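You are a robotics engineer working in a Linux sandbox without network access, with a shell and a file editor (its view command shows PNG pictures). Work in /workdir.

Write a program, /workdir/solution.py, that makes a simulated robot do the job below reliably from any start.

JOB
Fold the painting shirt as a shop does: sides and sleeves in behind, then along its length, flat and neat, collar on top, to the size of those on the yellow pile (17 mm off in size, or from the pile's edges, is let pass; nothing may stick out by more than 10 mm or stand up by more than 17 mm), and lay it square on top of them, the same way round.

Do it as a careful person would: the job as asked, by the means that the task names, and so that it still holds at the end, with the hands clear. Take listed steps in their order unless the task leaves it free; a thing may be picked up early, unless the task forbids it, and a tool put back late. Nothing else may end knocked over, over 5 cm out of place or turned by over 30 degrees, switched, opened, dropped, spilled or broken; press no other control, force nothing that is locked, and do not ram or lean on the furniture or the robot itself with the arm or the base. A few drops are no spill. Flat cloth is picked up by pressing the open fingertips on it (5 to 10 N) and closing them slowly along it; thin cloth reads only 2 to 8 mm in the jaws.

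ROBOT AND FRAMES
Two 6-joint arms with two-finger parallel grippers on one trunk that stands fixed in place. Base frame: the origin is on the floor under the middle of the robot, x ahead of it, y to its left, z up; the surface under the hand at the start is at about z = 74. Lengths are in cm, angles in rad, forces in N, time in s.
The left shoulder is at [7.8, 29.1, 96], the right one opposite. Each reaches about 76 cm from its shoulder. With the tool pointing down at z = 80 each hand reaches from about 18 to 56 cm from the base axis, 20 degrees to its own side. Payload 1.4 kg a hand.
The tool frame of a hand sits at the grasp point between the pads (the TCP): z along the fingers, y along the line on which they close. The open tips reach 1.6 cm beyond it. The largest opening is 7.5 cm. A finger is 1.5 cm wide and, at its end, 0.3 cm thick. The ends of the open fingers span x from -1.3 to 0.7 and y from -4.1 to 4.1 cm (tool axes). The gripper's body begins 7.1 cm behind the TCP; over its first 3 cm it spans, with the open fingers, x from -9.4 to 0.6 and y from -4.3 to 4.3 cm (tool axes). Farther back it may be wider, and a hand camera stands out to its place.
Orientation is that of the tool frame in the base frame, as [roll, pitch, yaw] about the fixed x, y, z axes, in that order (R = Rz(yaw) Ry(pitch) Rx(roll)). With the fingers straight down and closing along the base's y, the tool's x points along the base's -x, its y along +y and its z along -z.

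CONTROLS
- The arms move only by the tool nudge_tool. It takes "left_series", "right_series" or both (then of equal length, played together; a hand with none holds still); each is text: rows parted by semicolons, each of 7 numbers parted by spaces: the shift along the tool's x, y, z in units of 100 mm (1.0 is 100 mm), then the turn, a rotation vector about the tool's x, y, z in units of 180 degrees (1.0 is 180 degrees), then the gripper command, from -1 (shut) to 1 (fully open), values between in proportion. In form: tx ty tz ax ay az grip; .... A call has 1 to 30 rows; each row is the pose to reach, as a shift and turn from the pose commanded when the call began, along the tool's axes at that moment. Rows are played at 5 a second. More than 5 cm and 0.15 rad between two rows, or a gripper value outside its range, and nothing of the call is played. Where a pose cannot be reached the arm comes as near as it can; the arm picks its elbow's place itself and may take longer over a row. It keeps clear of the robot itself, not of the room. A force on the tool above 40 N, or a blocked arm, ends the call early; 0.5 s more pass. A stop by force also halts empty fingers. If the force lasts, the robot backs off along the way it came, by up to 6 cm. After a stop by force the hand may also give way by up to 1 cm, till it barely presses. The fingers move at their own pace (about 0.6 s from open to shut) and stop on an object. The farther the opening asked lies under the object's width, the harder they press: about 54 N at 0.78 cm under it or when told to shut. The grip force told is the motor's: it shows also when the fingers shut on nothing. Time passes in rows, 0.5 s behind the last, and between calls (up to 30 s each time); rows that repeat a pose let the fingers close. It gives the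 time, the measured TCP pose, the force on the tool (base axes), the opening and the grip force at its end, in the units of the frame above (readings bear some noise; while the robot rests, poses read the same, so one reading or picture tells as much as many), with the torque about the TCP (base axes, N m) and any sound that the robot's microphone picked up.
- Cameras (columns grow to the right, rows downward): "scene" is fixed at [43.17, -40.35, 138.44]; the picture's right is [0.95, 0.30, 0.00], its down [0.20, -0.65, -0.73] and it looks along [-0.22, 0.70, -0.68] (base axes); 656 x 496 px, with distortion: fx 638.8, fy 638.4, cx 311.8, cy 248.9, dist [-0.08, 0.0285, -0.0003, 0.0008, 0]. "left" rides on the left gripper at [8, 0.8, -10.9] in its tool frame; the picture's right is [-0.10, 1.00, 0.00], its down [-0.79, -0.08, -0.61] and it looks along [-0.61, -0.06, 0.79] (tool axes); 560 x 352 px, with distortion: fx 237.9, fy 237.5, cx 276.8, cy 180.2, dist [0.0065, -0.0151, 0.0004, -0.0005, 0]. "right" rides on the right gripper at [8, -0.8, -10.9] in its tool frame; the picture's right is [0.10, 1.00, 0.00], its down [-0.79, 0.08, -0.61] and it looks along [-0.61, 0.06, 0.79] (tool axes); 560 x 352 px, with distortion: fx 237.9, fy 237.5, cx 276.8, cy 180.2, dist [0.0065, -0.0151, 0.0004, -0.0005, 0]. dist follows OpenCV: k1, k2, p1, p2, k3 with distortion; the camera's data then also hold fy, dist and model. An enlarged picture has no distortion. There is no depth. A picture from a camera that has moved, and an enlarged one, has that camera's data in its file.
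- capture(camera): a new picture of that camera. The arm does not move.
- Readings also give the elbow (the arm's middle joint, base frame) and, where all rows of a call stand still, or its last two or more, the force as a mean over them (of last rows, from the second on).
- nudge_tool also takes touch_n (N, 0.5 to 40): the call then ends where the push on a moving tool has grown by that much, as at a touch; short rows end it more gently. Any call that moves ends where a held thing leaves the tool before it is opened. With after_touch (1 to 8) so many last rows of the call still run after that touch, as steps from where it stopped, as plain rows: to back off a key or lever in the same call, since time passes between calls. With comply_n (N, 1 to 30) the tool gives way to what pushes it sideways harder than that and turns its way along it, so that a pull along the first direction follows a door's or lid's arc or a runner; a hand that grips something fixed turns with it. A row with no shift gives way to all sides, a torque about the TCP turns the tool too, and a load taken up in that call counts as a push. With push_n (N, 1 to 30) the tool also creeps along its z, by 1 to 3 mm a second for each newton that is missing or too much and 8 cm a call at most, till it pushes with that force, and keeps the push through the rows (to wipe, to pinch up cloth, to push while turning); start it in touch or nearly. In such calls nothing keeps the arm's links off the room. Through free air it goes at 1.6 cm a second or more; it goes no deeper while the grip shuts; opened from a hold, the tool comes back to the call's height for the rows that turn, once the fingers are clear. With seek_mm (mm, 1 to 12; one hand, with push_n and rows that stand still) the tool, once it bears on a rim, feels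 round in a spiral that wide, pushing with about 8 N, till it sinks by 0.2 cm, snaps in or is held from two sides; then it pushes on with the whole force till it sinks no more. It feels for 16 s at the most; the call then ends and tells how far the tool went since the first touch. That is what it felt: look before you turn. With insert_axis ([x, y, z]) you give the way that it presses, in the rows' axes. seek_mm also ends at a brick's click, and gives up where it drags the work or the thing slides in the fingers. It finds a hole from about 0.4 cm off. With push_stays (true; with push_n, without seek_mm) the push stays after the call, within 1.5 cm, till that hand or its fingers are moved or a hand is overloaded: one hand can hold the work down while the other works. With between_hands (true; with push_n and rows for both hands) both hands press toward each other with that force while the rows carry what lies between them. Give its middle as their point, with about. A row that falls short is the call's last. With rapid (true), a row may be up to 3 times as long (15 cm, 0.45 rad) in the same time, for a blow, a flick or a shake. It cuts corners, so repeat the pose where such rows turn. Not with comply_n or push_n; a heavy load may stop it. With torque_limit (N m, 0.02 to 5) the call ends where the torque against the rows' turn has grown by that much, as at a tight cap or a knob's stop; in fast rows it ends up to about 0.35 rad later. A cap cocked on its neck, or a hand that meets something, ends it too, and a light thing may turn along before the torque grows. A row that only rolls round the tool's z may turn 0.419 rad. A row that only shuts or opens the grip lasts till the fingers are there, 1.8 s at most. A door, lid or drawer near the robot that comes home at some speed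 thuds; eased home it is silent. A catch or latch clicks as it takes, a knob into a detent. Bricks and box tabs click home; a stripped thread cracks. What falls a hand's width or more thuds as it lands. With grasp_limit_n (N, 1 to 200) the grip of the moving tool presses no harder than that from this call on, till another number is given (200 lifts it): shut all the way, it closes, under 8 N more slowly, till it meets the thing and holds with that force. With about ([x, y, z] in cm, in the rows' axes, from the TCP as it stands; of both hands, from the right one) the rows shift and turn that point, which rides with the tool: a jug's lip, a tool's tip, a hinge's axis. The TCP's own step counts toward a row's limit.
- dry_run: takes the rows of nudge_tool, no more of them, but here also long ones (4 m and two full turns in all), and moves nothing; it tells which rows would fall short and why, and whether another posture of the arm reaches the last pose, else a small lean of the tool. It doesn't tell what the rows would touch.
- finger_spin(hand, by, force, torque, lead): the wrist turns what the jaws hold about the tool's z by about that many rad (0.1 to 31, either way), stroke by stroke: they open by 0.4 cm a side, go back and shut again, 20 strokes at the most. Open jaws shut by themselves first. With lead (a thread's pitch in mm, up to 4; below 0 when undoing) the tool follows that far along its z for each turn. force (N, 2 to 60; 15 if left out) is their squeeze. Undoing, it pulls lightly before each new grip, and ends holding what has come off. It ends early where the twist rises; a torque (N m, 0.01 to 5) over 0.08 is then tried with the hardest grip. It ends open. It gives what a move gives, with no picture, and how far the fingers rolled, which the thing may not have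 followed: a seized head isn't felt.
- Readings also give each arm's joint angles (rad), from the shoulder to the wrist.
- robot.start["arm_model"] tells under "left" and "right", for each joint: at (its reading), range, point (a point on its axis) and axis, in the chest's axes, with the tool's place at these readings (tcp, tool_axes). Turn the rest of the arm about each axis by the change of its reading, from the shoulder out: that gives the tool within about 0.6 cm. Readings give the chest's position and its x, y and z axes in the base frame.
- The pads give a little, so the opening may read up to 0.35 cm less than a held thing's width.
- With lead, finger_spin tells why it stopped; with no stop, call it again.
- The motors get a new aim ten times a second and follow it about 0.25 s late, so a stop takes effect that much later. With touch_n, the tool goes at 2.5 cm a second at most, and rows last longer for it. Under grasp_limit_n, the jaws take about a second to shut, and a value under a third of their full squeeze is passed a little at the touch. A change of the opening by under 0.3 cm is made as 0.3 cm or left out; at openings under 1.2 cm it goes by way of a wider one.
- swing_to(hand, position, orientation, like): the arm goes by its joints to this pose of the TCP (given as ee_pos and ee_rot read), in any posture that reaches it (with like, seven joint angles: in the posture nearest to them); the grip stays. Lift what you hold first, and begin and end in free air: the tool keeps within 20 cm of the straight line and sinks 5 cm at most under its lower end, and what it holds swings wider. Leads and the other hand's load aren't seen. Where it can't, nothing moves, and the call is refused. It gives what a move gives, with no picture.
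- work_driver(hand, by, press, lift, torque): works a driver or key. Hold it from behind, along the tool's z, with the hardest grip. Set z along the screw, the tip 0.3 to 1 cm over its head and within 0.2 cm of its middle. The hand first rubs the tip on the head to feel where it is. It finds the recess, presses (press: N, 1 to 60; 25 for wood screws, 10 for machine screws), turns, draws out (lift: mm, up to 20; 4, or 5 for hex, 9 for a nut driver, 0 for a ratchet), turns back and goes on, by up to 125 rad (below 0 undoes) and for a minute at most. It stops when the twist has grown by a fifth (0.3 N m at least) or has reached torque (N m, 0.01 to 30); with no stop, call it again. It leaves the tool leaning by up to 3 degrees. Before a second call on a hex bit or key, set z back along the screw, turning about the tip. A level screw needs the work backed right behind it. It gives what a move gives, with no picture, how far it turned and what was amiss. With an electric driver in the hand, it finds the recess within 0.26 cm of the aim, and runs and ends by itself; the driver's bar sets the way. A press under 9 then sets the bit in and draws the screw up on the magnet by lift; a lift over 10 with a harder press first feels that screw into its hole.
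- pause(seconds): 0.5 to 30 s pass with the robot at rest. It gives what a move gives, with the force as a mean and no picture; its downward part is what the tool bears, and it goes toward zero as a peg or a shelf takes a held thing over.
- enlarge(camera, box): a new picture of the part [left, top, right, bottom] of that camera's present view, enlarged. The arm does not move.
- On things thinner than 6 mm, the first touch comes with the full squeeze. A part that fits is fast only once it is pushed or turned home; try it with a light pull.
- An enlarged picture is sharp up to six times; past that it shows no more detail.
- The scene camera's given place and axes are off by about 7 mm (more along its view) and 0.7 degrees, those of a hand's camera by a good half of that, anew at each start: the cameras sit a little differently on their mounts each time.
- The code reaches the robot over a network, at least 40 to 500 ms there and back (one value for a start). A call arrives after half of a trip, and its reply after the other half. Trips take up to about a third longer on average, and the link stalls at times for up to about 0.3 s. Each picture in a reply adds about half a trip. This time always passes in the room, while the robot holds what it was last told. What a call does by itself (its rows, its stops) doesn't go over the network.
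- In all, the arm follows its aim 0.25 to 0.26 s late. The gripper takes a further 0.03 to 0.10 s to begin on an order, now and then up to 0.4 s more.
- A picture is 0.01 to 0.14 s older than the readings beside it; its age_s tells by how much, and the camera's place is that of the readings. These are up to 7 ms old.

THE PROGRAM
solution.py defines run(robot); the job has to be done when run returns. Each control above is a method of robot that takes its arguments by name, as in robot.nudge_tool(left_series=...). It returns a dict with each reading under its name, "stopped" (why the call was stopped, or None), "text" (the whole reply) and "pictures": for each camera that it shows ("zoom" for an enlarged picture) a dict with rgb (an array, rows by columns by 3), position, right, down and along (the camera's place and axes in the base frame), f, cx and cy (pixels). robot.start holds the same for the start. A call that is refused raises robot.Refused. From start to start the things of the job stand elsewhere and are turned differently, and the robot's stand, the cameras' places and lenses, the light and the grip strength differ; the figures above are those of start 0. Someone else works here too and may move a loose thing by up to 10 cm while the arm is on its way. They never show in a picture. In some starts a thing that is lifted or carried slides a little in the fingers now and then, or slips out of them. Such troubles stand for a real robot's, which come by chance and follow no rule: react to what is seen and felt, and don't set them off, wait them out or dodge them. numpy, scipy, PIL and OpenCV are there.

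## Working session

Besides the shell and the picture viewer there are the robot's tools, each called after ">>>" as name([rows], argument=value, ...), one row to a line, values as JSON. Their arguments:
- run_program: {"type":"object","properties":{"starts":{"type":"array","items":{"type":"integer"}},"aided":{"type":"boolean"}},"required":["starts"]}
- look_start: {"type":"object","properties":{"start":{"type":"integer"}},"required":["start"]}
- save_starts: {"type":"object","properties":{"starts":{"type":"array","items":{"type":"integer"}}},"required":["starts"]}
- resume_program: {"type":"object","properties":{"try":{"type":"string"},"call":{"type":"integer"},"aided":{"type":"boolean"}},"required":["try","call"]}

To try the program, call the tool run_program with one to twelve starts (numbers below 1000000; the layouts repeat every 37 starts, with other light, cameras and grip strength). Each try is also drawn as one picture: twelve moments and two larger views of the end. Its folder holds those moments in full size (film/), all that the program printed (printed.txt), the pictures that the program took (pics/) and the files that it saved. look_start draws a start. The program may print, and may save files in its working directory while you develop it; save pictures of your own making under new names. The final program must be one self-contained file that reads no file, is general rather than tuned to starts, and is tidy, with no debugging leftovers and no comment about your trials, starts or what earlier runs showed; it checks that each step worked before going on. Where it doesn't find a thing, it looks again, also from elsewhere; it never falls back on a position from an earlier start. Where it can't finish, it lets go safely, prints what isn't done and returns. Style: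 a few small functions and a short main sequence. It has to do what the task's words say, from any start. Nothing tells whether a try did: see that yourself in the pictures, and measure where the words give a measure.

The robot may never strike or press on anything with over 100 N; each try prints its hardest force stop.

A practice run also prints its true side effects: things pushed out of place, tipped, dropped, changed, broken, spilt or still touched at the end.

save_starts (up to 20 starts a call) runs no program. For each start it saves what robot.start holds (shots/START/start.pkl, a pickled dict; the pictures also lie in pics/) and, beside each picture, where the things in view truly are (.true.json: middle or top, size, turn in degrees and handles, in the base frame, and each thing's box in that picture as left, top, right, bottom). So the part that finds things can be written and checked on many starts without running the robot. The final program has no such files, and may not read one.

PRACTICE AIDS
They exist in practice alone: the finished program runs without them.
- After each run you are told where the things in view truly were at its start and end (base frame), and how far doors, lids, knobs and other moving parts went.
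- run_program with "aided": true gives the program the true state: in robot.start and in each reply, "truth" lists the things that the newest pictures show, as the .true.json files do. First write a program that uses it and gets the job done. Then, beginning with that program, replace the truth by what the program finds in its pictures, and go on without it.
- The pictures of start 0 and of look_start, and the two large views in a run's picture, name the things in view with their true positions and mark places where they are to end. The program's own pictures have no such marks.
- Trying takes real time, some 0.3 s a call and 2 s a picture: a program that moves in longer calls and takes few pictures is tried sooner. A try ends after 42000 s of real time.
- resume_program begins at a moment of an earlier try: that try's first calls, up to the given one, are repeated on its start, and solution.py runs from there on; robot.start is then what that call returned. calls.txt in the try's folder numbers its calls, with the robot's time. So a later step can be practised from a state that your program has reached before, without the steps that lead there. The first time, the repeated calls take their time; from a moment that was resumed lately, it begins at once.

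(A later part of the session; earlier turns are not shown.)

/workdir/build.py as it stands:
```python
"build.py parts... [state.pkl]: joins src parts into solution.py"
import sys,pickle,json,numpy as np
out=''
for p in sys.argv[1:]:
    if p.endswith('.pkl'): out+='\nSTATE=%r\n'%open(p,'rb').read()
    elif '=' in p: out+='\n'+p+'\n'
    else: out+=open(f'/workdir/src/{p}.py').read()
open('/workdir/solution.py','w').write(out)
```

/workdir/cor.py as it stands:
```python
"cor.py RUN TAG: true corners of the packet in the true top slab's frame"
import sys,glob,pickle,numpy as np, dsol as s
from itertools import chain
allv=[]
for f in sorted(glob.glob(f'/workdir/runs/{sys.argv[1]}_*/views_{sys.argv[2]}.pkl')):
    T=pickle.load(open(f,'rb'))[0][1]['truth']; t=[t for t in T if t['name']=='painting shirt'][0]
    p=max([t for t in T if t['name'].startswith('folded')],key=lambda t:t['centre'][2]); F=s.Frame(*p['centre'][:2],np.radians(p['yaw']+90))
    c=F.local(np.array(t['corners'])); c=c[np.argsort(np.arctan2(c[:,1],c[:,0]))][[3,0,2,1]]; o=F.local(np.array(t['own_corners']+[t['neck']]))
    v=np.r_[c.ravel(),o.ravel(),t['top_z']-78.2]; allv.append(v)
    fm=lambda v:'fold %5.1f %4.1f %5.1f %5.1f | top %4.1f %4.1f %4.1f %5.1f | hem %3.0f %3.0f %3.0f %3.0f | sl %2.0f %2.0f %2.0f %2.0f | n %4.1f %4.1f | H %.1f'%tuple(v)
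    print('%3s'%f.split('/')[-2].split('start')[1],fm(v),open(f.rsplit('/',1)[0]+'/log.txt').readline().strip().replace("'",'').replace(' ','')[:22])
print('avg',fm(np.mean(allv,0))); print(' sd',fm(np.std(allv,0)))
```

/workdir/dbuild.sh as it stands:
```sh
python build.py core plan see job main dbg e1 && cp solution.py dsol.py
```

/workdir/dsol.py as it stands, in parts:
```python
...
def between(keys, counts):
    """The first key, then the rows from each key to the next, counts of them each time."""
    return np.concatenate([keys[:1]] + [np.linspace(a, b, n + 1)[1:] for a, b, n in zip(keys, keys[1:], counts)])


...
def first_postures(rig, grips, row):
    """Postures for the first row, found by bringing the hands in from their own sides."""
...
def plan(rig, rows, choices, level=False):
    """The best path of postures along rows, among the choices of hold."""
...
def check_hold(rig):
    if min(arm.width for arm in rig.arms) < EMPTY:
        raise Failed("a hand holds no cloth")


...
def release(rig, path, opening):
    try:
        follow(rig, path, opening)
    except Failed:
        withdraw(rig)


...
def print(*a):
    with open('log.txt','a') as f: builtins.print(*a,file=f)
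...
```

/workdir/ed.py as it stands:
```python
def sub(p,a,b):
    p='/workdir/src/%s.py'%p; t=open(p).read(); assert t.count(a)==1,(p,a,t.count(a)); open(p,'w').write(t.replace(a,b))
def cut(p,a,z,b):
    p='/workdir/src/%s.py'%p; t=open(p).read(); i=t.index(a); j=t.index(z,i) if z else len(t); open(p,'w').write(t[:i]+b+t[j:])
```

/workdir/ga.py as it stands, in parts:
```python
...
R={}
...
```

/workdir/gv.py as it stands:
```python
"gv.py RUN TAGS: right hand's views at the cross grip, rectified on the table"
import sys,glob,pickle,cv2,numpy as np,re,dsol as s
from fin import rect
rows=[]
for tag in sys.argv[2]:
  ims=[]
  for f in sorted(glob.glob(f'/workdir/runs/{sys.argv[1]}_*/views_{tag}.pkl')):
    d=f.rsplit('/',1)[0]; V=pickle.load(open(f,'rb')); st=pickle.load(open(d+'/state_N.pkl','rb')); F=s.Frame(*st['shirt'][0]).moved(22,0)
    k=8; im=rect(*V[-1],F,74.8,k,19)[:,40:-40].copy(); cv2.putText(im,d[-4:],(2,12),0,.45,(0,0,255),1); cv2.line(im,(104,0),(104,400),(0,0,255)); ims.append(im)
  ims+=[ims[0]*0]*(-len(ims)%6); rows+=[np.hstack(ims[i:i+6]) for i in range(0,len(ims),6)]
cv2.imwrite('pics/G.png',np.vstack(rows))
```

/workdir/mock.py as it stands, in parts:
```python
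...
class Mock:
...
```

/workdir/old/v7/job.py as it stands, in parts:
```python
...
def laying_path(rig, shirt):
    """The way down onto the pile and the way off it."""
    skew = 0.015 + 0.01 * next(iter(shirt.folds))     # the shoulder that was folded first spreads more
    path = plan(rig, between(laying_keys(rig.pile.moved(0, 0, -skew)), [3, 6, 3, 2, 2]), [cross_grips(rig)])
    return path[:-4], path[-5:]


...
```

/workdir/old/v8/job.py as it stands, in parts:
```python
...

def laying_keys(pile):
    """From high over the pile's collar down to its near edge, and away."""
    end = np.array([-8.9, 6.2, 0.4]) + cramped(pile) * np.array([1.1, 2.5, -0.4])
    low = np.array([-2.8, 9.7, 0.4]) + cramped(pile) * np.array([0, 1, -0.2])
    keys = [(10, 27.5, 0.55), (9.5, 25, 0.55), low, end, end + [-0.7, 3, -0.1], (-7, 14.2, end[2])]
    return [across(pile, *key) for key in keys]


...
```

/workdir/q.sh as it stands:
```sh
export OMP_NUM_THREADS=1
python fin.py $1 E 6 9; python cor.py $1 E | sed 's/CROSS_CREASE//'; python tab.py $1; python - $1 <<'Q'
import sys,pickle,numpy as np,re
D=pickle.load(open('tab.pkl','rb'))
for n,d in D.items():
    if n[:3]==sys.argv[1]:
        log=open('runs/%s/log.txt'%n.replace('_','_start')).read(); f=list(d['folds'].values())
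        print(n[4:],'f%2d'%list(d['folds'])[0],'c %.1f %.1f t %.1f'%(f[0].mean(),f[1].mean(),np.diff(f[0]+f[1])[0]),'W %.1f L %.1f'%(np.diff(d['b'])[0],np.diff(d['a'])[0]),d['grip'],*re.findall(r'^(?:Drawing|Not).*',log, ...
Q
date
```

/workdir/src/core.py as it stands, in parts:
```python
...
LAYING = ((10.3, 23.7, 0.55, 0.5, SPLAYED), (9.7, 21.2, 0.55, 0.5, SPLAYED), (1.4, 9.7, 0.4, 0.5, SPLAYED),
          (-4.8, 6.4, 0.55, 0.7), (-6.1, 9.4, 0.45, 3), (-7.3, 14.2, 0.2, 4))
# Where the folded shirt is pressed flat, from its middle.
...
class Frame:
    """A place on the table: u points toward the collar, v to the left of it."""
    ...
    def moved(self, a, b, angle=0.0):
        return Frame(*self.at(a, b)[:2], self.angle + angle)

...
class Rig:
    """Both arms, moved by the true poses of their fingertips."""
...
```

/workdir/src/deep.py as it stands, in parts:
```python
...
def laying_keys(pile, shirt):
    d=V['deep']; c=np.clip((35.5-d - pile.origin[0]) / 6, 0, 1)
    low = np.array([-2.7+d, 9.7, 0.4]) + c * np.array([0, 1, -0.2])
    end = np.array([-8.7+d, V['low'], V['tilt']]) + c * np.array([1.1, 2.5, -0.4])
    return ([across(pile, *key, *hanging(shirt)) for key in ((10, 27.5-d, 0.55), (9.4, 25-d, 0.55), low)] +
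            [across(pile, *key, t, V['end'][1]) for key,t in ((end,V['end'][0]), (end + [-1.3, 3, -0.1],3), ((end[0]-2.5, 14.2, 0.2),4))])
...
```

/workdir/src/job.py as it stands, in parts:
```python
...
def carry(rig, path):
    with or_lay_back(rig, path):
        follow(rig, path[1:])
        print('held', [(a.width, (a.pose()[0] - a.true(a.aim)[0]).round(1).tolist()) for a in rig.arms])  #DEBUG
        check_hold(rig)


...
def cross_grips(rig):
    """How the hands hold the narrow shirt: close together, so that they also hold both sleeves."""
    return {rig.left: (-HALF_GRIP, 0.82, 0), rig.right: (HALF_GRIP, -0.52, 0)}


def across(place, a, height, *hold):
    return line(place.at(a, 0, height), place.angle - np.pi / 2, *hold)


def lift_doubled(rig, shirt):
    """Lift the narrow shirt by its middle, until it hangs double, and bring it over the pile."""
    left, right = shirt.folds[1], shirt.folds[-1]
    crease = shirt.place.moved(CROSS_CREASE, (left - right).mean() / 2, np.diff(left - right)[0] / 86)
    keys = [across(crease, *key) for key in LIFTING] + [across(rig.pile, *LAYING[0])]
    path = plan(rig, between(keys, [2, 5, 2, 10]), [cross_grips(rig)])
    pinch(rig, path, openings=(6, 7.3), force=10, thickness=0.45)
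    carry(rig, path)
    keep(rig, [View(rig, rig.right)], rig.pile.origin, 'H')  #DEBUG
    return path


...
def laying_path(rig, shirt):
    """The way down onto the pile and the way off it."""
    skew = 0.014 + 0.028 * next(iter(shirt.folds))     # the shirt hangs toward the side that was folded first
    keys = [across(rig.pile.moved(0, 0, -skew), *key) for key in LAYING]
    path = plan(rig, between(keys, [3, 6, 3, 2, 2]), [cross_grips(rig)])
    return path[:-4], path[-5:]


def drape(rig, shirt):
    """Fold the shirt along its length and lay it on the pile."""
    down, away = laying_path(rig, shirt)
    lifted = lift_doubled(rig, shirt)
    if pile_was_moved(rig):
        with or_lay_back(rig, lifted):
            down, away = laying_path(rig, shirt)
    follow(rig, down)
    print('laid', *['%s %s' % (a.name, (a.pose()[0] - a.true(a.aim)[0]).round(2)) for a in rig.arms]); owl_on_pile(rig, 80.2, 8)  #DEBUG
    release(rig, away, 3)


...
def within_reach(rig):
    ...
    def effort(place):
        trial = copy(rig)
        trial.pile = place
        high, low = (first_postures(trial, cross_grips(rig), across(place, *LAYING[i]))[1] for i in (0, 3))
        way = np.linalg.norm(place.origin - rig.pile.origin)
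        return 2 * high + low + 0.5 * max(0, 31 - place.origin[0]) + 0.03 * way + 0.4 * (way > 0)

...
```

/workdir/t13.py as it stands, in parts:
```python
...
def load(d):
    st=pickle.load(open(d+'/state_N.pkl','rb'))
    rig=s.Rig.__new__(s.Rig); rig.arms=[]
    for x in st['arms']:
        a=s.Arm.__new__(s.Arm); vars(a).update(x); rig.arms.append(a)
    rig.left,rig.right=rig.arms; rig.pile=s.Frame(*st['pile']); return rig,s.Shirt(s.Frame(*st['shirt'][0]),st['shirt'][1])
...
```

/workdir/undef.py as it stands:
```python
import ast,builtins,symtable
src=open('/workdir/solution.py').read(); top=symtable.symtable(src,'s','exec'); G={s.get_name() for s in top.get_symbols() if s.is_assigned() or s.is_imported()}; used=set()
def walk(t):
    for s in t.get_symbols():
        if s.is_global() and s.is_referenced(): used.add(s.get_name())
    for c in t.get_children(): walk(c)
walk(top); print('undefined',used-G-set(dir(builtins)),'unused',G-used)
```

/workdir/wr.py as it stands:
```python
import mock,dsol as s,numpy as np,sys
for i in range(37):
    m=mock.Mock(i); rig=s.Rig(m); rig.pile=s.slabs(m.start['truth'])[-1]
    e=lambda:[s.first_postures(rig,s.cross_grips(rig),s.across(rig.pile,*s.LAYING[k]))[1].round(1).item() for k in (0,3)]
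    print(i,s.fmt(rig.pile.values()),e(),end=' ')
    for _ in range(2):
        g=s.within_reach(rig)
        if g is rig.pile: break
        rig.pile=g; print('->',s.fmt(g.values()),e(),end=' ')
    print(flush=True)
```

```bash
cd /workdir && export OMP_NUM_THREADS=1; cat > wr2.py <<'P'
import mock,dsol as s,numpy as np,sys
for i,P in ((24,(29.8,-37.6,9)),(24,(29.6,-30.6,-6)),(16,(31,-31.7,0)),(26,(31.2,-41.9,15)),(26,(30,-35,5)),(29,(33.2,-28.2,-4))):
    m=mock.Mock(i); rig=s.Rig(m); rig.pile=s.Frame(*P[:2],np.radians(P[2]))
    print(P,[s.first_postures(rig,s.cross_grips(rig),s.across(rig.pile,*k))[1].round(1).item() for k in ((-4.8,6.4,.55,.7),(-4.8,6.6,.45,.7),(-4.8,6.6,.4,.7),(-4.8,6.6,.33,.7),(-4.8,6.6,.25,.7),(-4.6,7.4,.42,.7),(-6.1,9.4,.45,3),(-6.1,9.4,.35,3),(-6.1,9.4,.25,3),(-7.3,14.2,.2,4))])
P
python wr2.py; grep -h "^plan" runs/060_start1134/log.txt runs/061_start5056/log.txt
```

```text
(29.8, -37.6, 9) [3.7, 2.9, 2.3, 2.0, 1.9, 1.9, 8.7, 5.7, 2.7, 1.2]
(29.6, -30.6, -6) [2.5, 1.9, 1.7, 1.6, 1.5, 1.5, 2.3, 2.3, 0.9, 0.1]
(31, -31.7, 0) [1.9, 0.6, 0.5, 0.3, 0.1, 0.4, 1.3, 0.9, 0.0, 0.0]
(31.2, -41.9, 15) [3.6, 2.5, 2.1, 1.9, 1.8, 1.8, 5.0, 3.1, 2.1, 2.2]
(30, -35, 5) [3.1, 2.2, 1.6, 1.4, 1.2, 1.3, 2.1, 2.5, 1.4, 0.4]
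(33.2, -28.2, -4) [0.1, 0.1, 0.1, 0.1, 0.1, 0.1, 0.3, 0.0, 0.0, 0.0]
plan 1 0.9 1.2 23 1.2 gap 4.3
plan 2 1.0 1.6 9 1.1 gap 4.7
plan 1 0.0 1.1 12 0.5 gap 7.1
plan 1 0.4 0.4 0 0.0 gap 5.9
plan 1 0.0 0.2 7 0.0 gap False
plan 1 0.9 1.2 23 1.2 gap 4.6
plan 2 1.0 1.5 9 1.1 gap 4.6
plan 1 0.0 0.0 0 0.0 gap False
plan 1 0.0 0.0 0 0.0 gap False
plan 1 0.0 1.6 14 0.7 gap 8.1
plan 1 0.6 0.6 0 0.0 gap 5.1
plan 1 0.0 0.5 6 0.3 gap False
```

```bash
cd /workdir && export OMP_NUM_THREADS=1; python - <<'P'
from ed import *
sub('core',"(-4.8, 6.4, 0.55, 0.7), (-6.1, 9.4, 0.45, 3)","(-4.8, 6.4, 0.52, 0.7), (-6.1, 9.4, 0.42, 3)")
sub('job',"def lift_doubled",'''def laying_keys(pile):
    """The way over the pile; close to the trunk, the hands end higher and more upright."""
    cramped = np.clip((32.5 - pile.origin[0]) / 2.5, 0, 1) * np.array([0.4, 1, -0.18])
    return [across(pile, *(key[:3] + (i > 2) * cramped), *key[3:]) for i, key in enumerate(LAYING)]


def lift_doubled''')
sub('job',"[across(rig.pile, *LAYING[0])]","laying_keys(rig.pile)[:1]")
sub('job',"""    keys = [across(rig.pile.moved(0, 0, -skew), *key) for key in LAYING]
    path = plan(rig, between(keys, [3""","""    path = plan(rig, between(laying_keys(rig.pile.moved(0, 0, -skew)), [3""")
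sub('job',"across(place, *LAYING[i]))[1]","laying_keys(place)[i])[1]")
P
bash dbuild.sh; sed -i 's/for i in range(37)/for i in map(int,sys.argv[1:])/' wr.py; python wr.py 2 9 16 23 24 26 29 30; python mock.py 24 26 16
```

```text
2 (32.7 -49.2 5) [12.2, 4.6] -> (32.5 -33.2 -4) [0.0, 0.2] 
9 (33.3 -33.7 9) [0.0, 0.3] 
16 (31.0 -31.7 0) [0.0, 1.6] 
23 (31.0 -32.4 0) [0.0, 1.6] 
24 (29.8 -37.6 9) [0.0, 3.5] 
26 (31.2 -41.9 15) [0.3, 3.4] -> (30.3 -35.0 -0) [0.0, 2.1] 
29 (31.8 -35.1 -19) [0.8, 2.1] -> (33.2 -28.2 -4) [0.0, 0.1] 
30 (33.6 -38.9 6) [0.3, 0.1] -> (33.2 -34.9 6) [0.0, 0.1] 

 24 0.8/1.2@9 g5 | 0.9/1.4@9 g5 | 0.0/0.6@12 g7 | 0.6/0.6@0 g5 | 0.0/0.2@7 | 
 26 1.5/1.6@20 g2 | 1.0/1.6@9 g5 | push to (31.4 -33.7 0) | 0.0/0.0@0 | 0.0/0.3@13 g8 | 0.6/0.6@0 g5 | 0.0/0.2@7 | push to (32.2 -40.7 12) | 0.0/0.0@13 | 
 16 1.2/1.4@22 g4 | 1.0/1.6@9 g4 | 0.0/0.5@13 g8 | 0.6/0.6@0 g5 | 0.0/0.0@7 | 
```

```bash
cd /workdir && python - <<'P'
from ed import *
sub('job',"    release(rig, away, 3)","    check_hold(rig)\n    release(rig, away, 3)")
P
bash dbuild.sh; python undef.py; python -c "print([5032+i for i in (12,16,20,21,23,25,26,28,29,31)]+[5069+4,5069+24])"
```

```text
undefined {'STATE'} unused {'sides', 'resume_rig', 'snap', 'true_frame'}
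[5044, 5048, 5052, 5053, 5055, 5057, 5058, 5060, 5061, 5063, 5073, 5093]
```

>>> run_program(starts=[5044,5048,5052,5053,5055,5057,5058,5060,5061,5063,5073,5093], aided=true)

```text
start 5044: the program ran to its end; ended at 361 s after 175 calls; force stops 0; side effects: none; picture: runs/062_start5044/film.png
truly, at the start (base frame, cm): painting shirt middle [42.5, 4.7, 74.2], its own corners (two of the hem, then the upper outer ends) [[19.5, 21.5, 74.2], [19.2, -11.8, 74.2], [53.8, -20.6, 74.3], [54.2, 29.8, 74.3]], the middle of its top edge [62.8, 4.6, 74.2], 100% lying open; folded painting shirt middle [42.4, -41.3, 77.1], turned -108.0 degrees; folded painting shirt middle [43.4, -41.1, 75.0], turned -110.0 degrees
truly, at the end (base frame, cm): painting shirt middle [43.2, -40.8, 79.3], its own corners (two of the hem, then the upper outer ends) [[53.6, -40.2, 78.9], [49.6, -48.5, 78.6], [46.4, -38.0, 79.4], [44.8, -46.7, 79.8]], the middle of its top edge [53.9, -45.3, 78.3], 26% lying open; folded painting shirt middle [43.6, -41.0, 77.1], turned -108.0 degrees; folded painting shirt middle [44.5, -41.2, 75.0], turned -109.0 degrees

start 5048: the program ran to its end; ended at 269 s after 146 calls; force stops 0; side effects: none; picture: runs/062_start5048/film.png
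truly, at the start (base frame, cm): painting shirt middle [46.9, 1.8, 74.2], its own corners (two of the hem, then the upper outer ends) [[22.3, 16.2, 74.2], [25.4, -17.0, 74.2], [60.7, -22.3, 74.3], [56.0, 27.9, 74.3]], the middle of its top edge [67.1, 3.6, 74.2], 100% lying open; folded painting shirt middle [31.0, -31.7, 77.1], turned -90.0 degrees; folded painting shirt middle [32.0, -31.4, 75.0], turned -92.0 degrees
truly, at the end (base frame, cm): painting shirt middle [30.1, -31.7, 79.3], its own corners (two of the hem, then the upper outer ends) [[39.5, -29.1, 78.7], [39.3, -34.5, 78.5], [33.3, -27.1, 79.5], [33.5, -36.1, 79.6]], the middle of its top edge [41.6, -32.0, 78.3], 27% lying open; folded painting shirt middle [31.0, -31.7, 77.1], turned -90.0 degrees; folded painting shirt middle [32.0, -31.4, 75.0], turned -92.0 degrees

start 5052: the program ran to its end; ended at 241 s after 139 calls; force stops 0; side effects: none; picture: runs/062_start5052/film.png
truly, at the start (base frame, cm): painting shirt middle [42.2, 13.9, 74.2], its own corners (two of the hem, then the upper outer ends) [[20.3, 32.2, 74.2], [17.9, -1.1, 74.2], [51.8, -12.1, 74.3], [55.5, 38.2, 74.3]], the middle of its top edge [62.4, 12.4, 74.2], 100% lying open; folded painting shirt middle [36.0, -37.0, 77.1], turned -87.0 degrees; folded painting shirt middle [37.1, -36.4, 75.0], turned -90.0 degrees
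truly, at the end (base frame, cm): painting shirt middle [34.3, -38.5, 79.3], its own corners (two of the hem, then the upper outer ends) [[43.4, -36.6, 78.3], [44.6, -38.5, 78.6], [37.5, -32.5, 79.2], [38.1, -44.7, 79.3]], the middle of its top edge [45.1, -38.9, 78.8], 26% lying open; folded painting shirt middle [36.0, -36.9, 77.1], turned -87.0 degrees; folded painting shirt middle [37.1, -36.4, 75.0], turned -90.0 degrees

start 5053: the program ran to its end; ended at 283 s after 189 calls; force stops 0; side effects: none; picture: runs/062_start5053/film.png
truly, at the start (base frame, cm): painting shirt middle [50.7, 8.5, 74.2], its own corners (two of the hem, then the upper outer ends) [[23.8, 18.1, 74.2], [33.0, -13.9, 74.2], [68.7, -12.6, 74.3], [54.6, 35.8, 74.2]], the middle of its top edge [70.2, 14.1, 74.2], 100% lying open; folded painting shirt middle [41.0, -35.5, 77.1], turned -60.0 degrees; folded painting shirt middle [41.6, -35.0, 75.0], turned -62.0 degrees
truly, at the end (base frame, cm): painting shirt middle [39.5, -36.3, 79.2], its own corners (two of the hem, then the upper outer ends) [[45.7, -27.2, 78.6], [49.8, -34.0, 78.7], [41.4, -30.2, 79.4], [45.2, -39.7, 79.2]], the middle of its top edge [49.4, -31.2, 78.3], 28% lying open; folded painting shirt middle [40.2, -35.9, 77.1], turned -62.0 degrees; folded painting shirt middle [40.8, -35.7, 75.0], turned -63.0 degrees

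start 5055: the program ran to its end; ended at 252 s after 146 calls; force stops 0; side effects: none; picture: runs/062_start5055/film.png
truly, at the start (base frame, cm): painting shirt middle [43.9, 2.6, 74.2], its own corners (two of the hem, then the upper outer ends) [[18.6, 15.8, 74.2], [23.3, -17.2, 74.2], [58.8, -20.8, 74.3], [51.7, 29.2, 74.3]], the middle of its top edge [64.0, 5.4, 74.2], 100% lying open; folded painting shirt middle [31.0, -32.5, 77.1], turned -90.0 degrees; folded painting shirt middle [32.0, -32.1, 75.0], turned -92.0 degrees
truly, at the end (base frame, cm): painting shirt middle [30.0, -32.8, 79.4], its own corners (two of the hem, then the upper outer ends) [[39.4, -30.5, 78.5], [37.5, -36.0, 78.9], [33.0, -29.1, 79.6], [33.6, -39.3, 79.4]], the middle of its top edge [40.9, -33.9, 78.3], 26% lying open; folded painting shirt middle [31.0, -32.5, 77.1], turned -90.0 degrees; folded painting shirt middle [32.0, -32.1, 75.0], turned -92.0 degrees

start 5057: the program ran to its end; ended at 278 s after 171 calls; force stops 0; side effects: none; picture: runs/062_start5057/film.png
truly, at the start (base frame, cm): painting shirt middle [43.1, 6.0, 74.2], its own corners (two of the hem, then the upper outer ends) [[17.0, 17.6, 74.2], [23.8, -15.0, 74.2], [59.5, -16.3, 74.3], [49.2, 33.1, 74.3]], the middle of its top edge [63.0, 10.2, 74.2], 100% lying open; folded painting shirt middle [35.4, -41.6, 77.1], turned -77.0 degrees; folded painting shirt middle [36.5, -40.4, 75.0], turned -80.0 degrees
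truly, at the end (base frame, cm): painting shirt middle [34.4, -41.3, 79.3], its own corners (two of the hem, then the upper outer ends) [[43.2, -36.9, 78.6], [44.0, -43.1, 78.8], [36.9, -35.4, 80.2], [38.9, -45.4, 79.4]], the middle of its top edge [45.1, -41.7, 78.3], 26% lying open; folded painting shirt middle [35.2, -41.0, 77.1], turned -81.0 degrees; folded painting shirt middle [36.3, -40.0, 75.0], turned -81.0 degrees

start 5058: the program ran to its end; ended at 355 s after 179 calls; force stops 0; side effects: none; picture: runs/062_start5058/film.png
truly, at the start (base frame, cm): painting shirt middle [43.3, 2.0, 74.2], its own corners (two of the hem, then the upper outer ends) [[21.4, 20.2, 74.2], [19.1, -13.0, 74.2], [53.0, -24.0, 74.3], [56.5, 26.3, 74.3]], the middle of its top edge [63.5, 0.5, 74.2], 100% lying open; folded painting shirt middle [31.2, -41.9, 77.1], turned -75.0 degrees; folded painting shirt middle [32.2, -40.7, 75.0], turned -78.0 degrees
truly, at the end (base frame, cm): painting shirt middle [30.7, -41.5, 79.3], its own corners (two of the hem, then the upper outer ends) [[37.2, -36.6, 78.8], [39.0, -43.3, 78.8], [34.5, -36.5, 79.8], [36.6, -44.7, 79.1]], the middle of its top edge [42.6, -41.4, 77.4], 28% lying open; folded painting shirt middle [30.4, -41.5, 77.1], turned -79.0 degrees; folded painting shirt middle [31.6, -40.5, 75.0], turned -79.0 degrees

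start 5060: the program ran to its end; ended at 308 s after 172 calls; force stops 0; side effects: none; picture: runs/062_start5060/film.png
truly, at the start (base frame, cm): painting shirt middle [43.6, 4.6, 74.2], its own corners (two of the hem, then the upper outer ends) [[23.1, 24.5, 74.2], [18.3, -8.5, 74.2], [51.2, -22.0, 74.3], [58.6, 27.9, 74.3]], the middle of its top edge [63.7, 1.6, 74.2], 100% lying open; folded painting shirt middle [37.7, -42.9, 77.1], turned -68.0 degrees; folded painting shirt middle [38.5, -42.1, 75.0], turned -71.0 degrees
truly, at the end (base frame, cm): painting shirt middle [36.2, -43.1, 79.4], its own corners (two of the hem, then the upper outer ends) [[43.3, -35.1, 78.5], [44.5, -44.3, 78.9], [38.5, -37.5, 80.0], [40.3, -48.9, 79.5]], the middle of its top edge [48.0, -40.2, 78.3], 27% lying open; folded painting shirt middle [37.1, -42.6, 77.1], turned -73.0 degrees; folded painting shirt middle [38.1, -41.9, 75.0], turned -73.0 degrees

start 5061: the program ran to its end; ended at 314 s after 178 calls; force stops 0; side effects: none; picture: runs/062_start5061/film.png
truly, at the start (base frame, cm): painting shirt middle [43.9, 6.9, 74.2], its own corners (two of the hem, then the upper outer ends) [[17.6, 17.9, 74.2], [25.1, -14.5, 74.2], [60.7, -15.2, 74.3], [49.4, 34.0, 74.3]], the middle of its top edge [63.7, 11.4, 74.2], 100% lying open; folded painting shirt middle [31.8, -35.1, 77.1], turned -109.0 degrees; folded painting shirt middle [32.7, -34.8, 75.0], turned -112.0 degrees
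truly, at the end (base frame, cm): painting shirt middle [31.8, -34.5, 79.3], its own corners (two of the hem, then the upper outer ends) [[42.3, -33.5, 78.5], [40.2, -40.4, 78.9], [35.5, -31.6, 79.4], [31.8, -41.8, 78.9]], the middle of its top edge [41.2, -38.4, 78.3], 26% lying open; folded painting shirt middle [32.8, -34.7, 77.1], turned -107.0 degrees; folded painting shirt middle [33.7, -34.9, 75.0], turned -108.0 degrees

start 5063: the program ran to its end; ended at 295 s after 149 calls; force stops 0; side effects: none; picture: runs/062_start5063/film.png
truly, at the start (base frame, cm): painting shirt middle [46.0, 4.4, 74.2], its own corners (two of the hem, then the upper outer ends) [[21.5, 19.0, 74.2], [24.4, -14.2, 74.2], [59.6, -19.8, 74.3], [55.3, 30.5, 74.3]], the middle of its top edge [66.2, 6.1, 74.2], 100% lying open; folded painting shirt middle [37.5, -32.8, 77.1], turned -84.0 degrees; folded painting shirt middle [38.7, -32.0, 75.0], turned -87.0 degrees
truly, at the end (base frame, cm): painting shirt middle [36.3, -32.5, 79.3], its own corners (two of the hem, then the upper outer ends) [[45.0, -28.6, 78.9], [45.9, -35.1, 78.6], [40.6, -25.9, 79.6], [40.3, -37.4, 79.8]], the middle of its top edge [47.4, -30.4, 78.3], 26% lying open; folded painting shirt middle [37.5, -32.8, 77.1], turned -84.0 degrees; folded painting shirt middle [38.7, -32.0, 75.0], turned -87.0 degrees

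start 5073: the program ran to its end; ended at 233 s after 141 calls; force stops 0; side effects: none; picture: runs/062_start5073/film.png
truly, at the start (base frame, cm): painting shirt middle [51.6, 15.1, 74.2], its own corners (two of the hem, then the upper outer ends) [[28.1, 31.3, 74.2], [28.8, -2.0, 74.2], [63.6, -9.9, 74.3], [62.6, 40.6, 74.3]], the middle of its top edge [71.9, 15.5, 74.2], 100% lying open; folded painting shirt middle [38.6, -28.6, 77.1], turned -60.0 degrees; folded painting shirt middle [39.1, -28.1, 75.0], turned -62.0 degrees
truly, at the end (base frame, cm): painting shirt middle [38.0, -29.1, 79.3], its own corners (two of the hem, then the upper outer ends) [[44.6, -20.0, 78.6], [49.6, -27.1, 78.6], [39.5, -24.1, 79.1], [43.3, -31.1, 79.5]], the middle of its top edge [47.5, -24.0, 78.3], 27% lying open; folded painting shirt middle [38.6, -28.6, 77.1], turned -60.0 degrees; folded painting shirt middle [39.1, -28.1, 75.0], turned -62.0 degrees

start 5093: the program ran to its end; ended at 253 s after 147 calls; force stops 0; side effects: none; picture: runs/062_start5093/film.png
truly, at the start (base frame, cm): painting shirt middle [47.0, 6.8, 74.2], its own corners (two of the hem, then the upper outer ends) [[20.0, 16.0, 74.2], [29.7, -15.9, 74.2], [65.3, -14.0, 74.3], [50.6, 34.3, 74.3]], the middle of its top edge [66.4, 12.7, 74.2], 100% lying open; folded painting shirt middle [29.8, -37.6, 77.1], turned -81.0 degrees; folded painting shirt middle [30.9, -36.4, 75.0], turned -83.0 degrees
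truly, at the end (base frame, cm): painting shirt middle [28.8, -38.2, 79.3], its own corners (two of the hem, then the upper outer ends) [[38.2, -34.8, 78.7], [39.4, -39.4, 78.7], [30.7, -33.4, 79.5], [32.8, -42.8, 79.1]], the middle of its top edge [40.0, -36.5, 78.3], 26% lying open; folded painting shirt middle [29.7, -37.6, 77.1], turned -80.0 degrees; folded painting shirt middle [30.9, -36.4, 75.0], turned -83.0 degrees
```

```bash
cd /workdir && bash q.sh 062; grep -h STOP runs/062*/log.txt | grep -v "held t" | cut -c1-200
```

```text
5044 fold -10.0  8.2 -10.1  -7.9 | top 10.4  8.0 12.1  -6.6 | hem   9   4   8  -5 | sl  2  4  3 -5 | n 11.0 -1.1 | H 3.0 None
5048 fold -10.5  8.0 -10.0  -8.9 | top  8.9  9.4 10.9  -8.3 | hem   8   3   8  -3 | sl  2  5  2 -4 | n 10.6 -0.3 | H 3.0 None
5052 fold -11.7  5.9 -11.3  -9.1 | top  8.8  6.2  7.6 -11.0 | hem   7  -0   9  -2 | sl  2  4  2 -8 | n  9.0 -2.5 | H 2.8 None
5053 fold -11.3  7.6 -10.2  -8.6 | top  9.4  8.7 10.0  -9.1 | hem   9   5   9  -3 | sl  4  5  3 -6 | n 10.3 -0.2 | H 2.8 None
5055 fold -10.1  8.4 -11.2  -7.6 | top 10.0  7.5 10.4  -8.4 | hem   8   2   6  -3 | sl  2  3  3 -7 | n  9.9 -1.4 | H 3.4 None
5057 fold  -9.7  8.3 -10.7  -8.1 | top  9.9  8.2  9.3 -10.0 | hem   9   3   8  -3 | sl  3  5  3 -5 | n  9.7 -2.4 | H 3.1 None
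5058 fold  -8.5  8.2  -9.9  -8.3 | top 11.9  7.8 11.0 -10.3 | hem   8   3   8  -3 | sl  5  4  6 -4 | n 12.0 -2.3 | H 3.5 None
5060 fold -10.1  8.4 -11.1  -7.8 | top 10.9  7.1 10.6  -9.2 | hem   8   5   7  -4 | sl  3  4  1 -7 | n 11.2 -1.0 | H 3.6 None
5061 fold -10.2  7.5  -9.9  -8.8 | top 10.2  6.8 10.2  -8.7 | hem   9   4   9  -3 | sl  2  4  1 -7 | n  9.1 -1.1 | H 3.2 None
5063 fold -11.4  7.9 -10.7  -7.8 | top  9.1  9.7 10.2  -7.6 | hem   8   3   8  -3 | sl  4  7  2 -5 | n 10.1  1.4 | H 2.7 None
5073 fold -10.2  8.2  -9.8  -8.6 | top 10.4  7.5  8.8  -9.1 | hem   9   4  10  -4 | sl  3  3  3 -5 | n 10.0 -0.5 | H 2.9 None
5093 fold -10.7  6.6 -10.7  -8.6 | top  9.3  8.2 10.8  -8.7 | hem   9   1   9  -3 | sl  2  4  2 -6 | n 10.3 -0.7 | H 3.2 None
avg fold -10.4  7.8 -10.5  -8.3 | top  9.9  7.9 10.2  -8.9 | hem   8   3   8  -3 | sl  3  4  3 -6 | n 10.3 -1.0 | H 3.1
 sd fold   0.8  0.7   0.5   0.5 | top  0.9  1.0  1.1   1.1 | hem   1   1   1   1 | sl  1  1  1  1 | n  0.8  1.0 | H 0.3
237
5044 f 1 c 8.7 8.1 t -2.2 W 18.0 L 22.6 (0.87, 0.65)
5048 f 1 c 8.9 7.8 t 1.8 W 18.3 L 22.8 (0.69, 0.87)
5052 f-1 c 8.2 7.7 t 0.9 W 19.3 L 21.7 (0.72, 0.72)
5053 f 1 c 8.7 8.0 t 1.0 W 19.7 L 22.3 (0.66, 0.66)
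5055 f 1 c 8.7 8.0 t 0.0 W 18.8 L 22.1 (0.71, 0.68)
5057 f 1 c 8.9 7.9 t 0.8 W 19.1 L 22.4 (0.74, 0.66)
5058 f 1 c 8.9 8.5 t -0.6 W 19.7 L 23.0 (0.73, 0.83)
5060 f 1 c 8.8 7.8 t -1.9 W 18.9 L 22.9 (0.73, 0.71)
5061 f 1 c 7.7 8.4 t -0.1 W 18.3 L 22.4 (0.77, 0.84)
5063 f 1 c 8.4 8.0 t 0.9 W 18.4 L 23.2 (0.73, 0.73)
5073 f-1 c 8.4 8.1 t -2.6 W 19.1 L 22.2 (0.75, 0.75)
5093 f 1 c 8.1 8.1 t -0.3 W 18.7 L 22.4 (0.75, 0.68)
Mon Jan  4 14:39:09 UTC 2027
STOP stopped in row 7 (right hand): the held  thing left the tool; the commanded pose is now the measured one [(1.12, [-1.0, 0.7, 1.7]), (1.15, [-2.5, -1.3, 3.6])]
STOP stopped in row 5 (right hand): the held  thing left the tool; the commanded pose is now the measured one [(0.51, [-3.2, 0.2, 5.4]), (0.48, [-0.2, -0.8, 2.3])]
STOP stopped in row 5 (right hand): the held  thing left the tool; the commanded pose is now the measured one [(0.49, [2.5, -1.7, 4.2]), (0.33, [-0.2, -0.4, 2.9])]
```

View /workdir/pics/C.png

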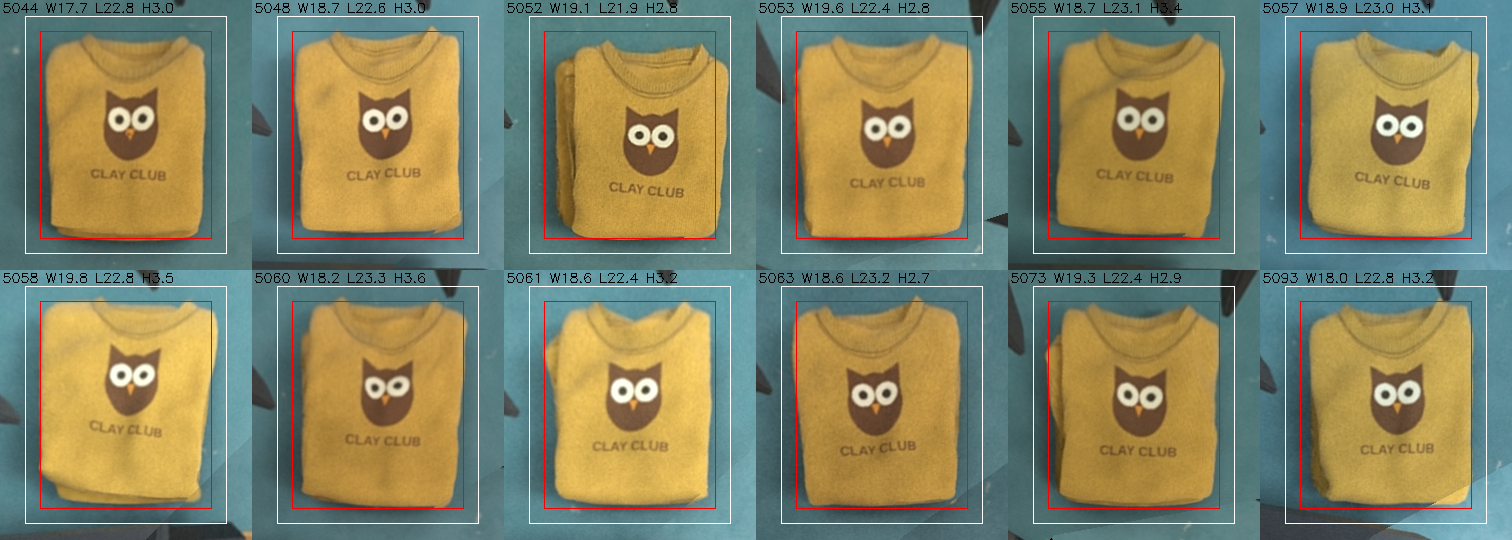

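```bash
cd /workdir && export OMP_NUM_THREADS=1; for s in 5052 5058; do sed -n '/^A corners/,$p' runs/062_start$s/log.txt | grep -v -E "^(pz|press|changed|plan)" | cut -c1-150; echo; done; python gv.py 062 G
```

```text
A corners [[0.4, 16.8], [2.5, -0.9], [33.3, 5.2], [35.0, 24.9], [43.0, -0.3]] top 76.2
shut 91.6 left 0.33 [-0.35 -0.03 -0.4 ] right 0.30 [-0.3  -0.37 -0.28]
held [(0.33, [-0.3, 0.1, -0.3]), (0.3, [0.7, 0.3, -0.1])]
folds [20.3  3. ] 11.9 [-1, 1] [7.8 8.6 7.6 7.7] eyes [32.3 -0. ] [-0.5 -0.3  0.1  0.6]
B corners [[0.5, -0.1], [-0.0, -1.7], [33.4, 5.1], [34.7, -6.3], [42.4, -0.9]] top 76.3
pile N (34.8 -37.5 4) miss 0.19 err (-1.2 -0.4 1) lower (1.1 0.5 -3)
N ends at 113.3
STOP stopped in row 7 (right hand): the held  thing left the tool; the commanded pose is now the measured one [(1.12, [-1.0, 0.7, 1.7]), (1.15, [-2.5,
shut 145.6 left 0.65 [ 0.13 -0.13 -0.11] right 0.68 [-0.56  0.04 -0.45]
over left [-0.09  0.15  1.83] right [0.06 0.02 1.86]
shut 155.3 left 0.72 [ 0.31 -0.12 -0.14] right 0.72 [-0.21  0.06 -0.43]
deep left [ 0.58 -0.07  0.21] right [-0.05  0.16 -0.08]
held [(0.7, [0.1, -0.0, -0.0]), (0.7, [-0.2, 0.6, 0.2])]
owl [-0.1 -0.3  1.5]
laid left [-0.11 -0.55  0.26] right [-0.75  0.46  0.42]
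owl [-1.6 -0.5  1.5]
C corners [[7.5, 0.3], [9.5, -1.4], [2.6, 5.0], [2.4, -6.7], [9.1, -1.5]] top 81.8
The pile with the shirt on it measures 21.7 by 19.1 cm.
E corners [[8.6, 0.3], [9.7, -1.7], [3.0, 4.8], [2.8, -7.4], [10.2, -2.1]] top 81.0
real 1501.5824766159058

A corners [[0.8, 0.7], [-0.4, -16.1], [34.1, -25.6], [34.8, -5.6], [42.7, -0.9]] top 76.1
shut 120.5 left 0.29 [-0.43  0.13 -0.51] right 0.31 [ 0.   -0.22 -0.26]
held [(0.29, [-0.0, -0.1, -0.1]), (0.31, [0.2, -0.0, -0.1])]
folds [20.7  6.2] 7.5 [1, -1] [8.7 9.1 9.  8. ] eyes [32.7  0. ] [-1.3 -0.4  0.1  0.6]
B corners [[0.3, 3.1], [0.3, -2.2], [33.2, 3.9], [35.0, -5.3], [42.5, -0.1]] top 76.4
pile N (31.2 -41.7 16) miss 0.14 err (0.1 0.2 1) lower (1.3 0.9 -3)
push to (30.4 -31.8 -6)
pile N (30.0 -32.8 -4) miss 0.14 err (0.1 -0.3 0) lower (1.1 -0.1 0)
N ends at 185.6
shut 207.7 left 0.53 [-0.49  0.07 -0.35] right 0.61 [-0.29 -0.27 -0.55]
over left [-0.12  0.01  1.95] right [ 0.06 -0.07  2.12]
shut 229.1 left 0.73 [-0.37  0.07 -0.36] right 0.83 [-0.34 -0.22 -0.58]
deep left [-0.4   0.13 -0.01] right [-0.28 -0.3  -0.23]
held [(0.7, [-0.1, -0.2, 0.3]), (0.8, [-0.1, 0.2, 0.1])]
owl [-0.   0.1  1.6]
laid left [ 0.09 -0.21  0.1 ] right [0.13 0.2  0.25]
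owl [ 1.3 -0.7  1.5]
C corners [[6.1, 4.2], [7.7, -3.2], [3.6, 4.5], [4.9, -3.9], [10.4, -1.5]] top 82.7
The pile with the shirt on it measures 23.0 by 19.7 cm.
E corners [[7.5, 3.7], [8.0, -3.2], [4.9, 4.4], [5.4, -4.0], [11.9, -2.0]] top 81.7
push to (31.2 -41.7 16)
pile D (31.3 -41.5 8) miss 0.26 err (0.9 -0.2 -3) lower (1.4 0.8 0)
real 1845.1534357070923
```

View /workdir/pics/G.png

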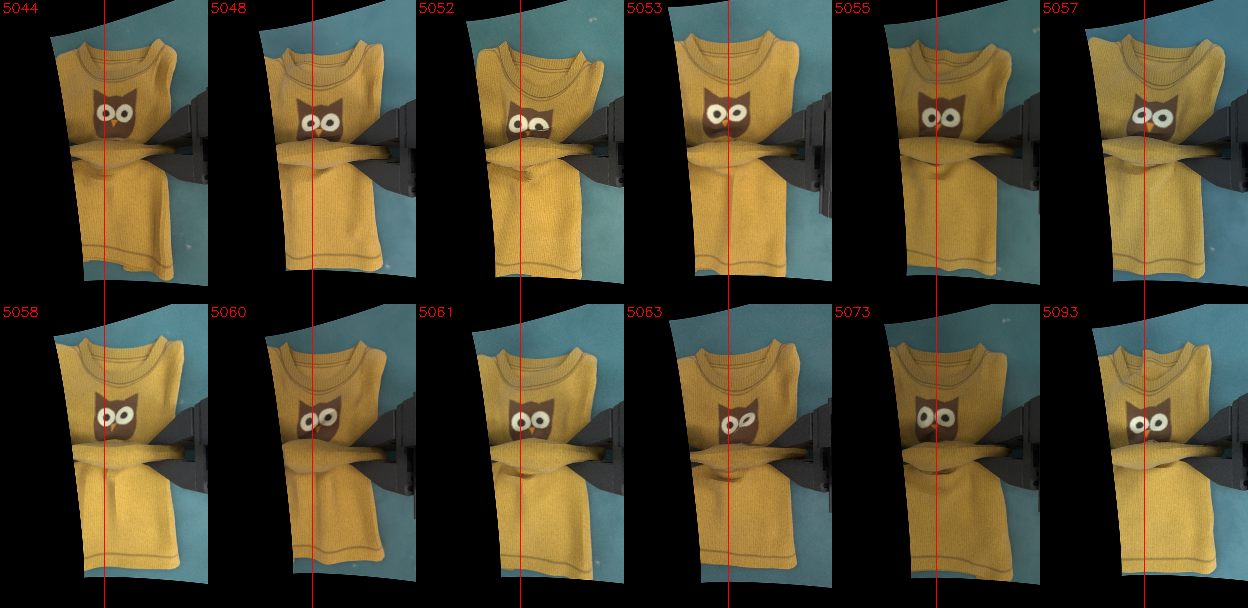

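```bash
cd /workdir && export OMP_NUM_THREADS=1; python ga.py 059 060 061 062 | tail -21; cat > rg3.py <<'P'
import pickle,numpy as np,re,sys
np.set_printoptions(linewidth=170,suppress=True)
G=pickle.load(open('ga.pkl','rb')); D=pickle.load(open('tab.pkl','rb')); R=[]
for n,g in G.items():
    d=D[n.replace('start','')]; f=d['folds']; half=3.7 if n<'060' else float(re.findall(r"'cg': ([\d.]+)",d['var'])[0]) if n<'061' else 4.1 if n<'063' else float((re.findall(r"'HALF_GRIP': ([\d.]+)",d['var'])+[3.8])[0])
    R.append(dict(zip('ca cb ct ha hb ht top neck fold hem an af ah first'.split(),g),half=half,hemw=f[1][0]+f[-1][0],shw=f[1][1]+f[-1][1],gap=d['E'][0,1]-d['E'][1,1],gap0=d['B'][0,1]-d['B'][1,1],W=np.diff(d['b'])[0],H=d['H'],asym=(f[1]-f[-1]).mean(),tw=np.diff(f[1]-f[-1])[0],px=d['pile'][0],py=d['pile'][1],pa=np.degrees(d['pile'][2])))
def reg(y,*xs):
    X=np.array([[r[x] for x in xs]+[1] for r in R]); Y=np.array([r[y] for r in R]); m=X.mean(0); m[-1]=0; X=X-m; w=np.linalg.lstsq(X,Y,rcond=None)[0]; e=np.sqrt(((Y-X@w)**2).sum()/(len(Y)-len(w))); se=e*np.sqrt(np.diag(np.linalg.inv(X.T@X)))
    print(y,'sd %.2f -> %.2f:'%(Y.std(),e),'%.2f'%w[-1],*['%+.2f(%.2f)*(%s-%.1f)'%(a,b,c,d) for a,b,c,d in zip(w,se,xs,m)])
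if __name__=='__main__':
    reg('gap','half','hemw','shw'); reg('gap','half','gap0','shw'); reg('gap0','hemw','shw'); reg('W','half','hemw','shw'); reg('H','half','hemw','shw','px')
    reg('top','ct','first'); reg('top','ct','cb','ht','hb','first','asym','tw'); reg('top','ct','px','py','pa'); reg('fold','ct','cb','ht','hb','asym','first'); reg('fold','px','py','pa'); reg('hem','ct','cb','ht','hb','asym','first','tw')
P
python rg3.py
```

```text
5044 collar  -8.9 -2.1   3 hem  8.1 -0.8 -11 | b top  1.0 neck  0.1 fold -0.5 hem -0.4 | a 11.0 -10.1  8.6 f1
5048 collar  -9.4 -1.5   4 hem  6.5 -0.2   9 | b top  0.9 neck  0.5 fold -1.1 hem  0.2 | a 10.6 -10.2  8.4 f1
5052 collar  -9.7 -1.4  -8 hem  6.7  0.4   0 | b top -2.7 neck -3.2 fold -1.6 hem -1.3 | a  9.0 -11.5  8.0 f-1
5053 collar  -7.8 -0.3   1 hem  7.2  0.3   0 | b top  0.1 neck -0.1 fold -1.2 hem  1.5 | a 10.3 -10.8  9.2 f1
5055 collar  -9.0 -1.1  -3 hem  7.6 -0.3  -5 | b top -0.1 neck -1.3 fold -0.2 hem -0.4 | a  9.9 -10.7  7.4 f1
5057 collar  -8.2 -1.4  -6 hem  6.9 -0.0  -2 | b top -0.6 neck -1.6 fold -0.5 hem -0.1 | a  9.7 -10.2  8.4 f1
5058 collar  -8.0 -1.8  -0 hem  8.0 -0.4  -1 | b top -0.9 neck -1.4 fold -0.7 hem  0.3 | a 12.0  -9.2  7.9 f1
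5060 collar  -8.6 -1.5   1 hem  9.0 -0.7  -1 | b top -0.7 neck -0.5 fold -0.3 hem  1.0 | a 11.2 -10.6  7.4 f1
5061 collar  -9.3 -1.4  -0 hem  7.7 -0.7  -2 | b top -0.7 neck -1.1 fold -1.2 hem  0.6 | a  9.1 -10.1  8.7 f1
5063 collar  -8.8 -1.5   6 hem  8.2 -0.8  -3 | b top  1.4 neck  1.9 fold -0.6 hem  0.4 | a 10.1 -11.1  8.0 f1
5073 collar  -8.6 -0.6  -1 hem  7.5 -0.7  -2 | b top -1.1 neck -1.3 fold -0.2 hem -0.2 | a 10.0 -10.0  9.9 f-1
5093 collar  -8.8 -0.8   3 hem  7.4 -0.7  -0 | b top  0.1 neck -0.4 fold -1.6 hem -0.8 | a 10.3 -10.7  9.0 f1
[ -8.5   -1.08   0.62   7.64  -0.34  -1.57   0.16  -0.22  -0.53   0.33  10.43 -10.27   8.73   0.79]
[0.6  0.5  3.29 0.64 0.48 4.57 0.88 1.04 0.54 0.83 0.61 0.5  1.06 0.61]
[[ 0.22 -0.01  0.63  0.16 -0.11 -0.06  1.    0.91  0.12  0.3   0.11 -0.04 -0.02  0.46]
 [ 0.22 -0.02  0.68  0.14 -0.02  0.07  0.91  1.    0.16  0.29  0.18 -0.02 -0.03  0.32]
 [ 0.08 -0.12  0.01 -0.    0.03  0.08  0.12  0.16  1.   -0.08  0.21  0.06  0.06 -0.07]
 [ 0.51  0.25  0.38 -0.06  0.2   0.03  0.3   0.29 -0.08  1.    0.06  0.13  0.14  0.17]
 [ 0.26 -0.07  0.22  0.32 -0.17 -0.07  0.11  0.18  0.21  0.06  1.    0.54 -0.02  0.05]
 [ 0.09  0.   -0.02  0.06 -0.01 -0.17 -0.04 -0.02  0.06  0.13  0.54  1.    0.4  -0.05]
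 [-0.2   0.28 -0.06 -0.29  0.04  0.03 -0.02 -0.03  0.06  0.14 -0.02  0.4   1.   -0.19]]
gap sd 2.50 -> 1.56: 6.25 +2.78(0.37)*(half-4.3) +0.83(0.30)*(hemw-16.9) -0.24(0.37)*(shw-16.7)
gap sd 2.50 -> 1.43: 6.25 +2.55(0.35)*(half-4.3) +0.57(0.14)*(gap0-3.7) -0.08(0.35)*(shw-16.7)
gap0 sd 1.60 -> 0.85: 3.67 +1.74(0.16)*(hemw-16.9) -0.08(0.19)*(shw-16.7)
W sd 0.84 -> 0.53: 18.92 +0.64(0.13)*(half-4.3) +0.34(0.10)*(hemw-16.9) +0.49(0.13)*(shw-16.7)
H sd 0.30 -> 0.24: 3.01 -0.21(0.06)*(half-4.3) +0.18(0.05)*(hemw-16.9) +0.06(0.06)*(shw-16.7) -0.02(0.01)*(px-37.1)
top sd 0.88 -> 0.68: 0.16 +0.14(0.03)*(ct-0.6) +0.34(0.18)*(first-0.8)
top sd 0.88 -> 0.64: 0.16 +0.20(0.04)*(ct-0.6) +0.06(0.21)*(cb--1.1) -0.06(0.03)*(ht--1.6) +0.25(0.26)*(hb--0.3) +0.21(0.20)*(first-0.8) +0.12(0.15)*(asym-0.3) -0.08(0.07)*(tw--0.3)
top sd 0.88 -> 0.68: 0.16 +0.17(0.03)*(ct-0.6) -0.03(0.02)*(px-37.1) +0.06(0.03)*(py--30.7) +0.01(0.01)*(pa-9.6)
fold sd 0.54 -> 0.57: -0.53 -0.00(0.03)*(ct-0.6) -0.14(0.17)*(cb--1.1) +0.01(0.02)*(ht--1.6) -0.02(0.20)*(hb--0.3) -0.09(0.12)*(asym-0.3) -0.03(0.18)*(first-0.8)
fold sd 0.54 -> 0.54: -0.53 -0.01(0.02)*(px-37.1) +0.04(0.02)*(py--30.7) -0.01(0.01)*(pa-9.6)
hem sd 0.83 -> 0.75: 0.33 +0.12(0.04)*(ct-0.6) +0.44(0.25)*(cb--1.1) -0.05(0.03)*(ht--1.6) +0.56(0.30)*(hb--0.3) +0.04(0.17)*(asym-0.3) +0.11(0.23)*(first-0.8) -0.04(0.08)*(tw--0.3)
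```

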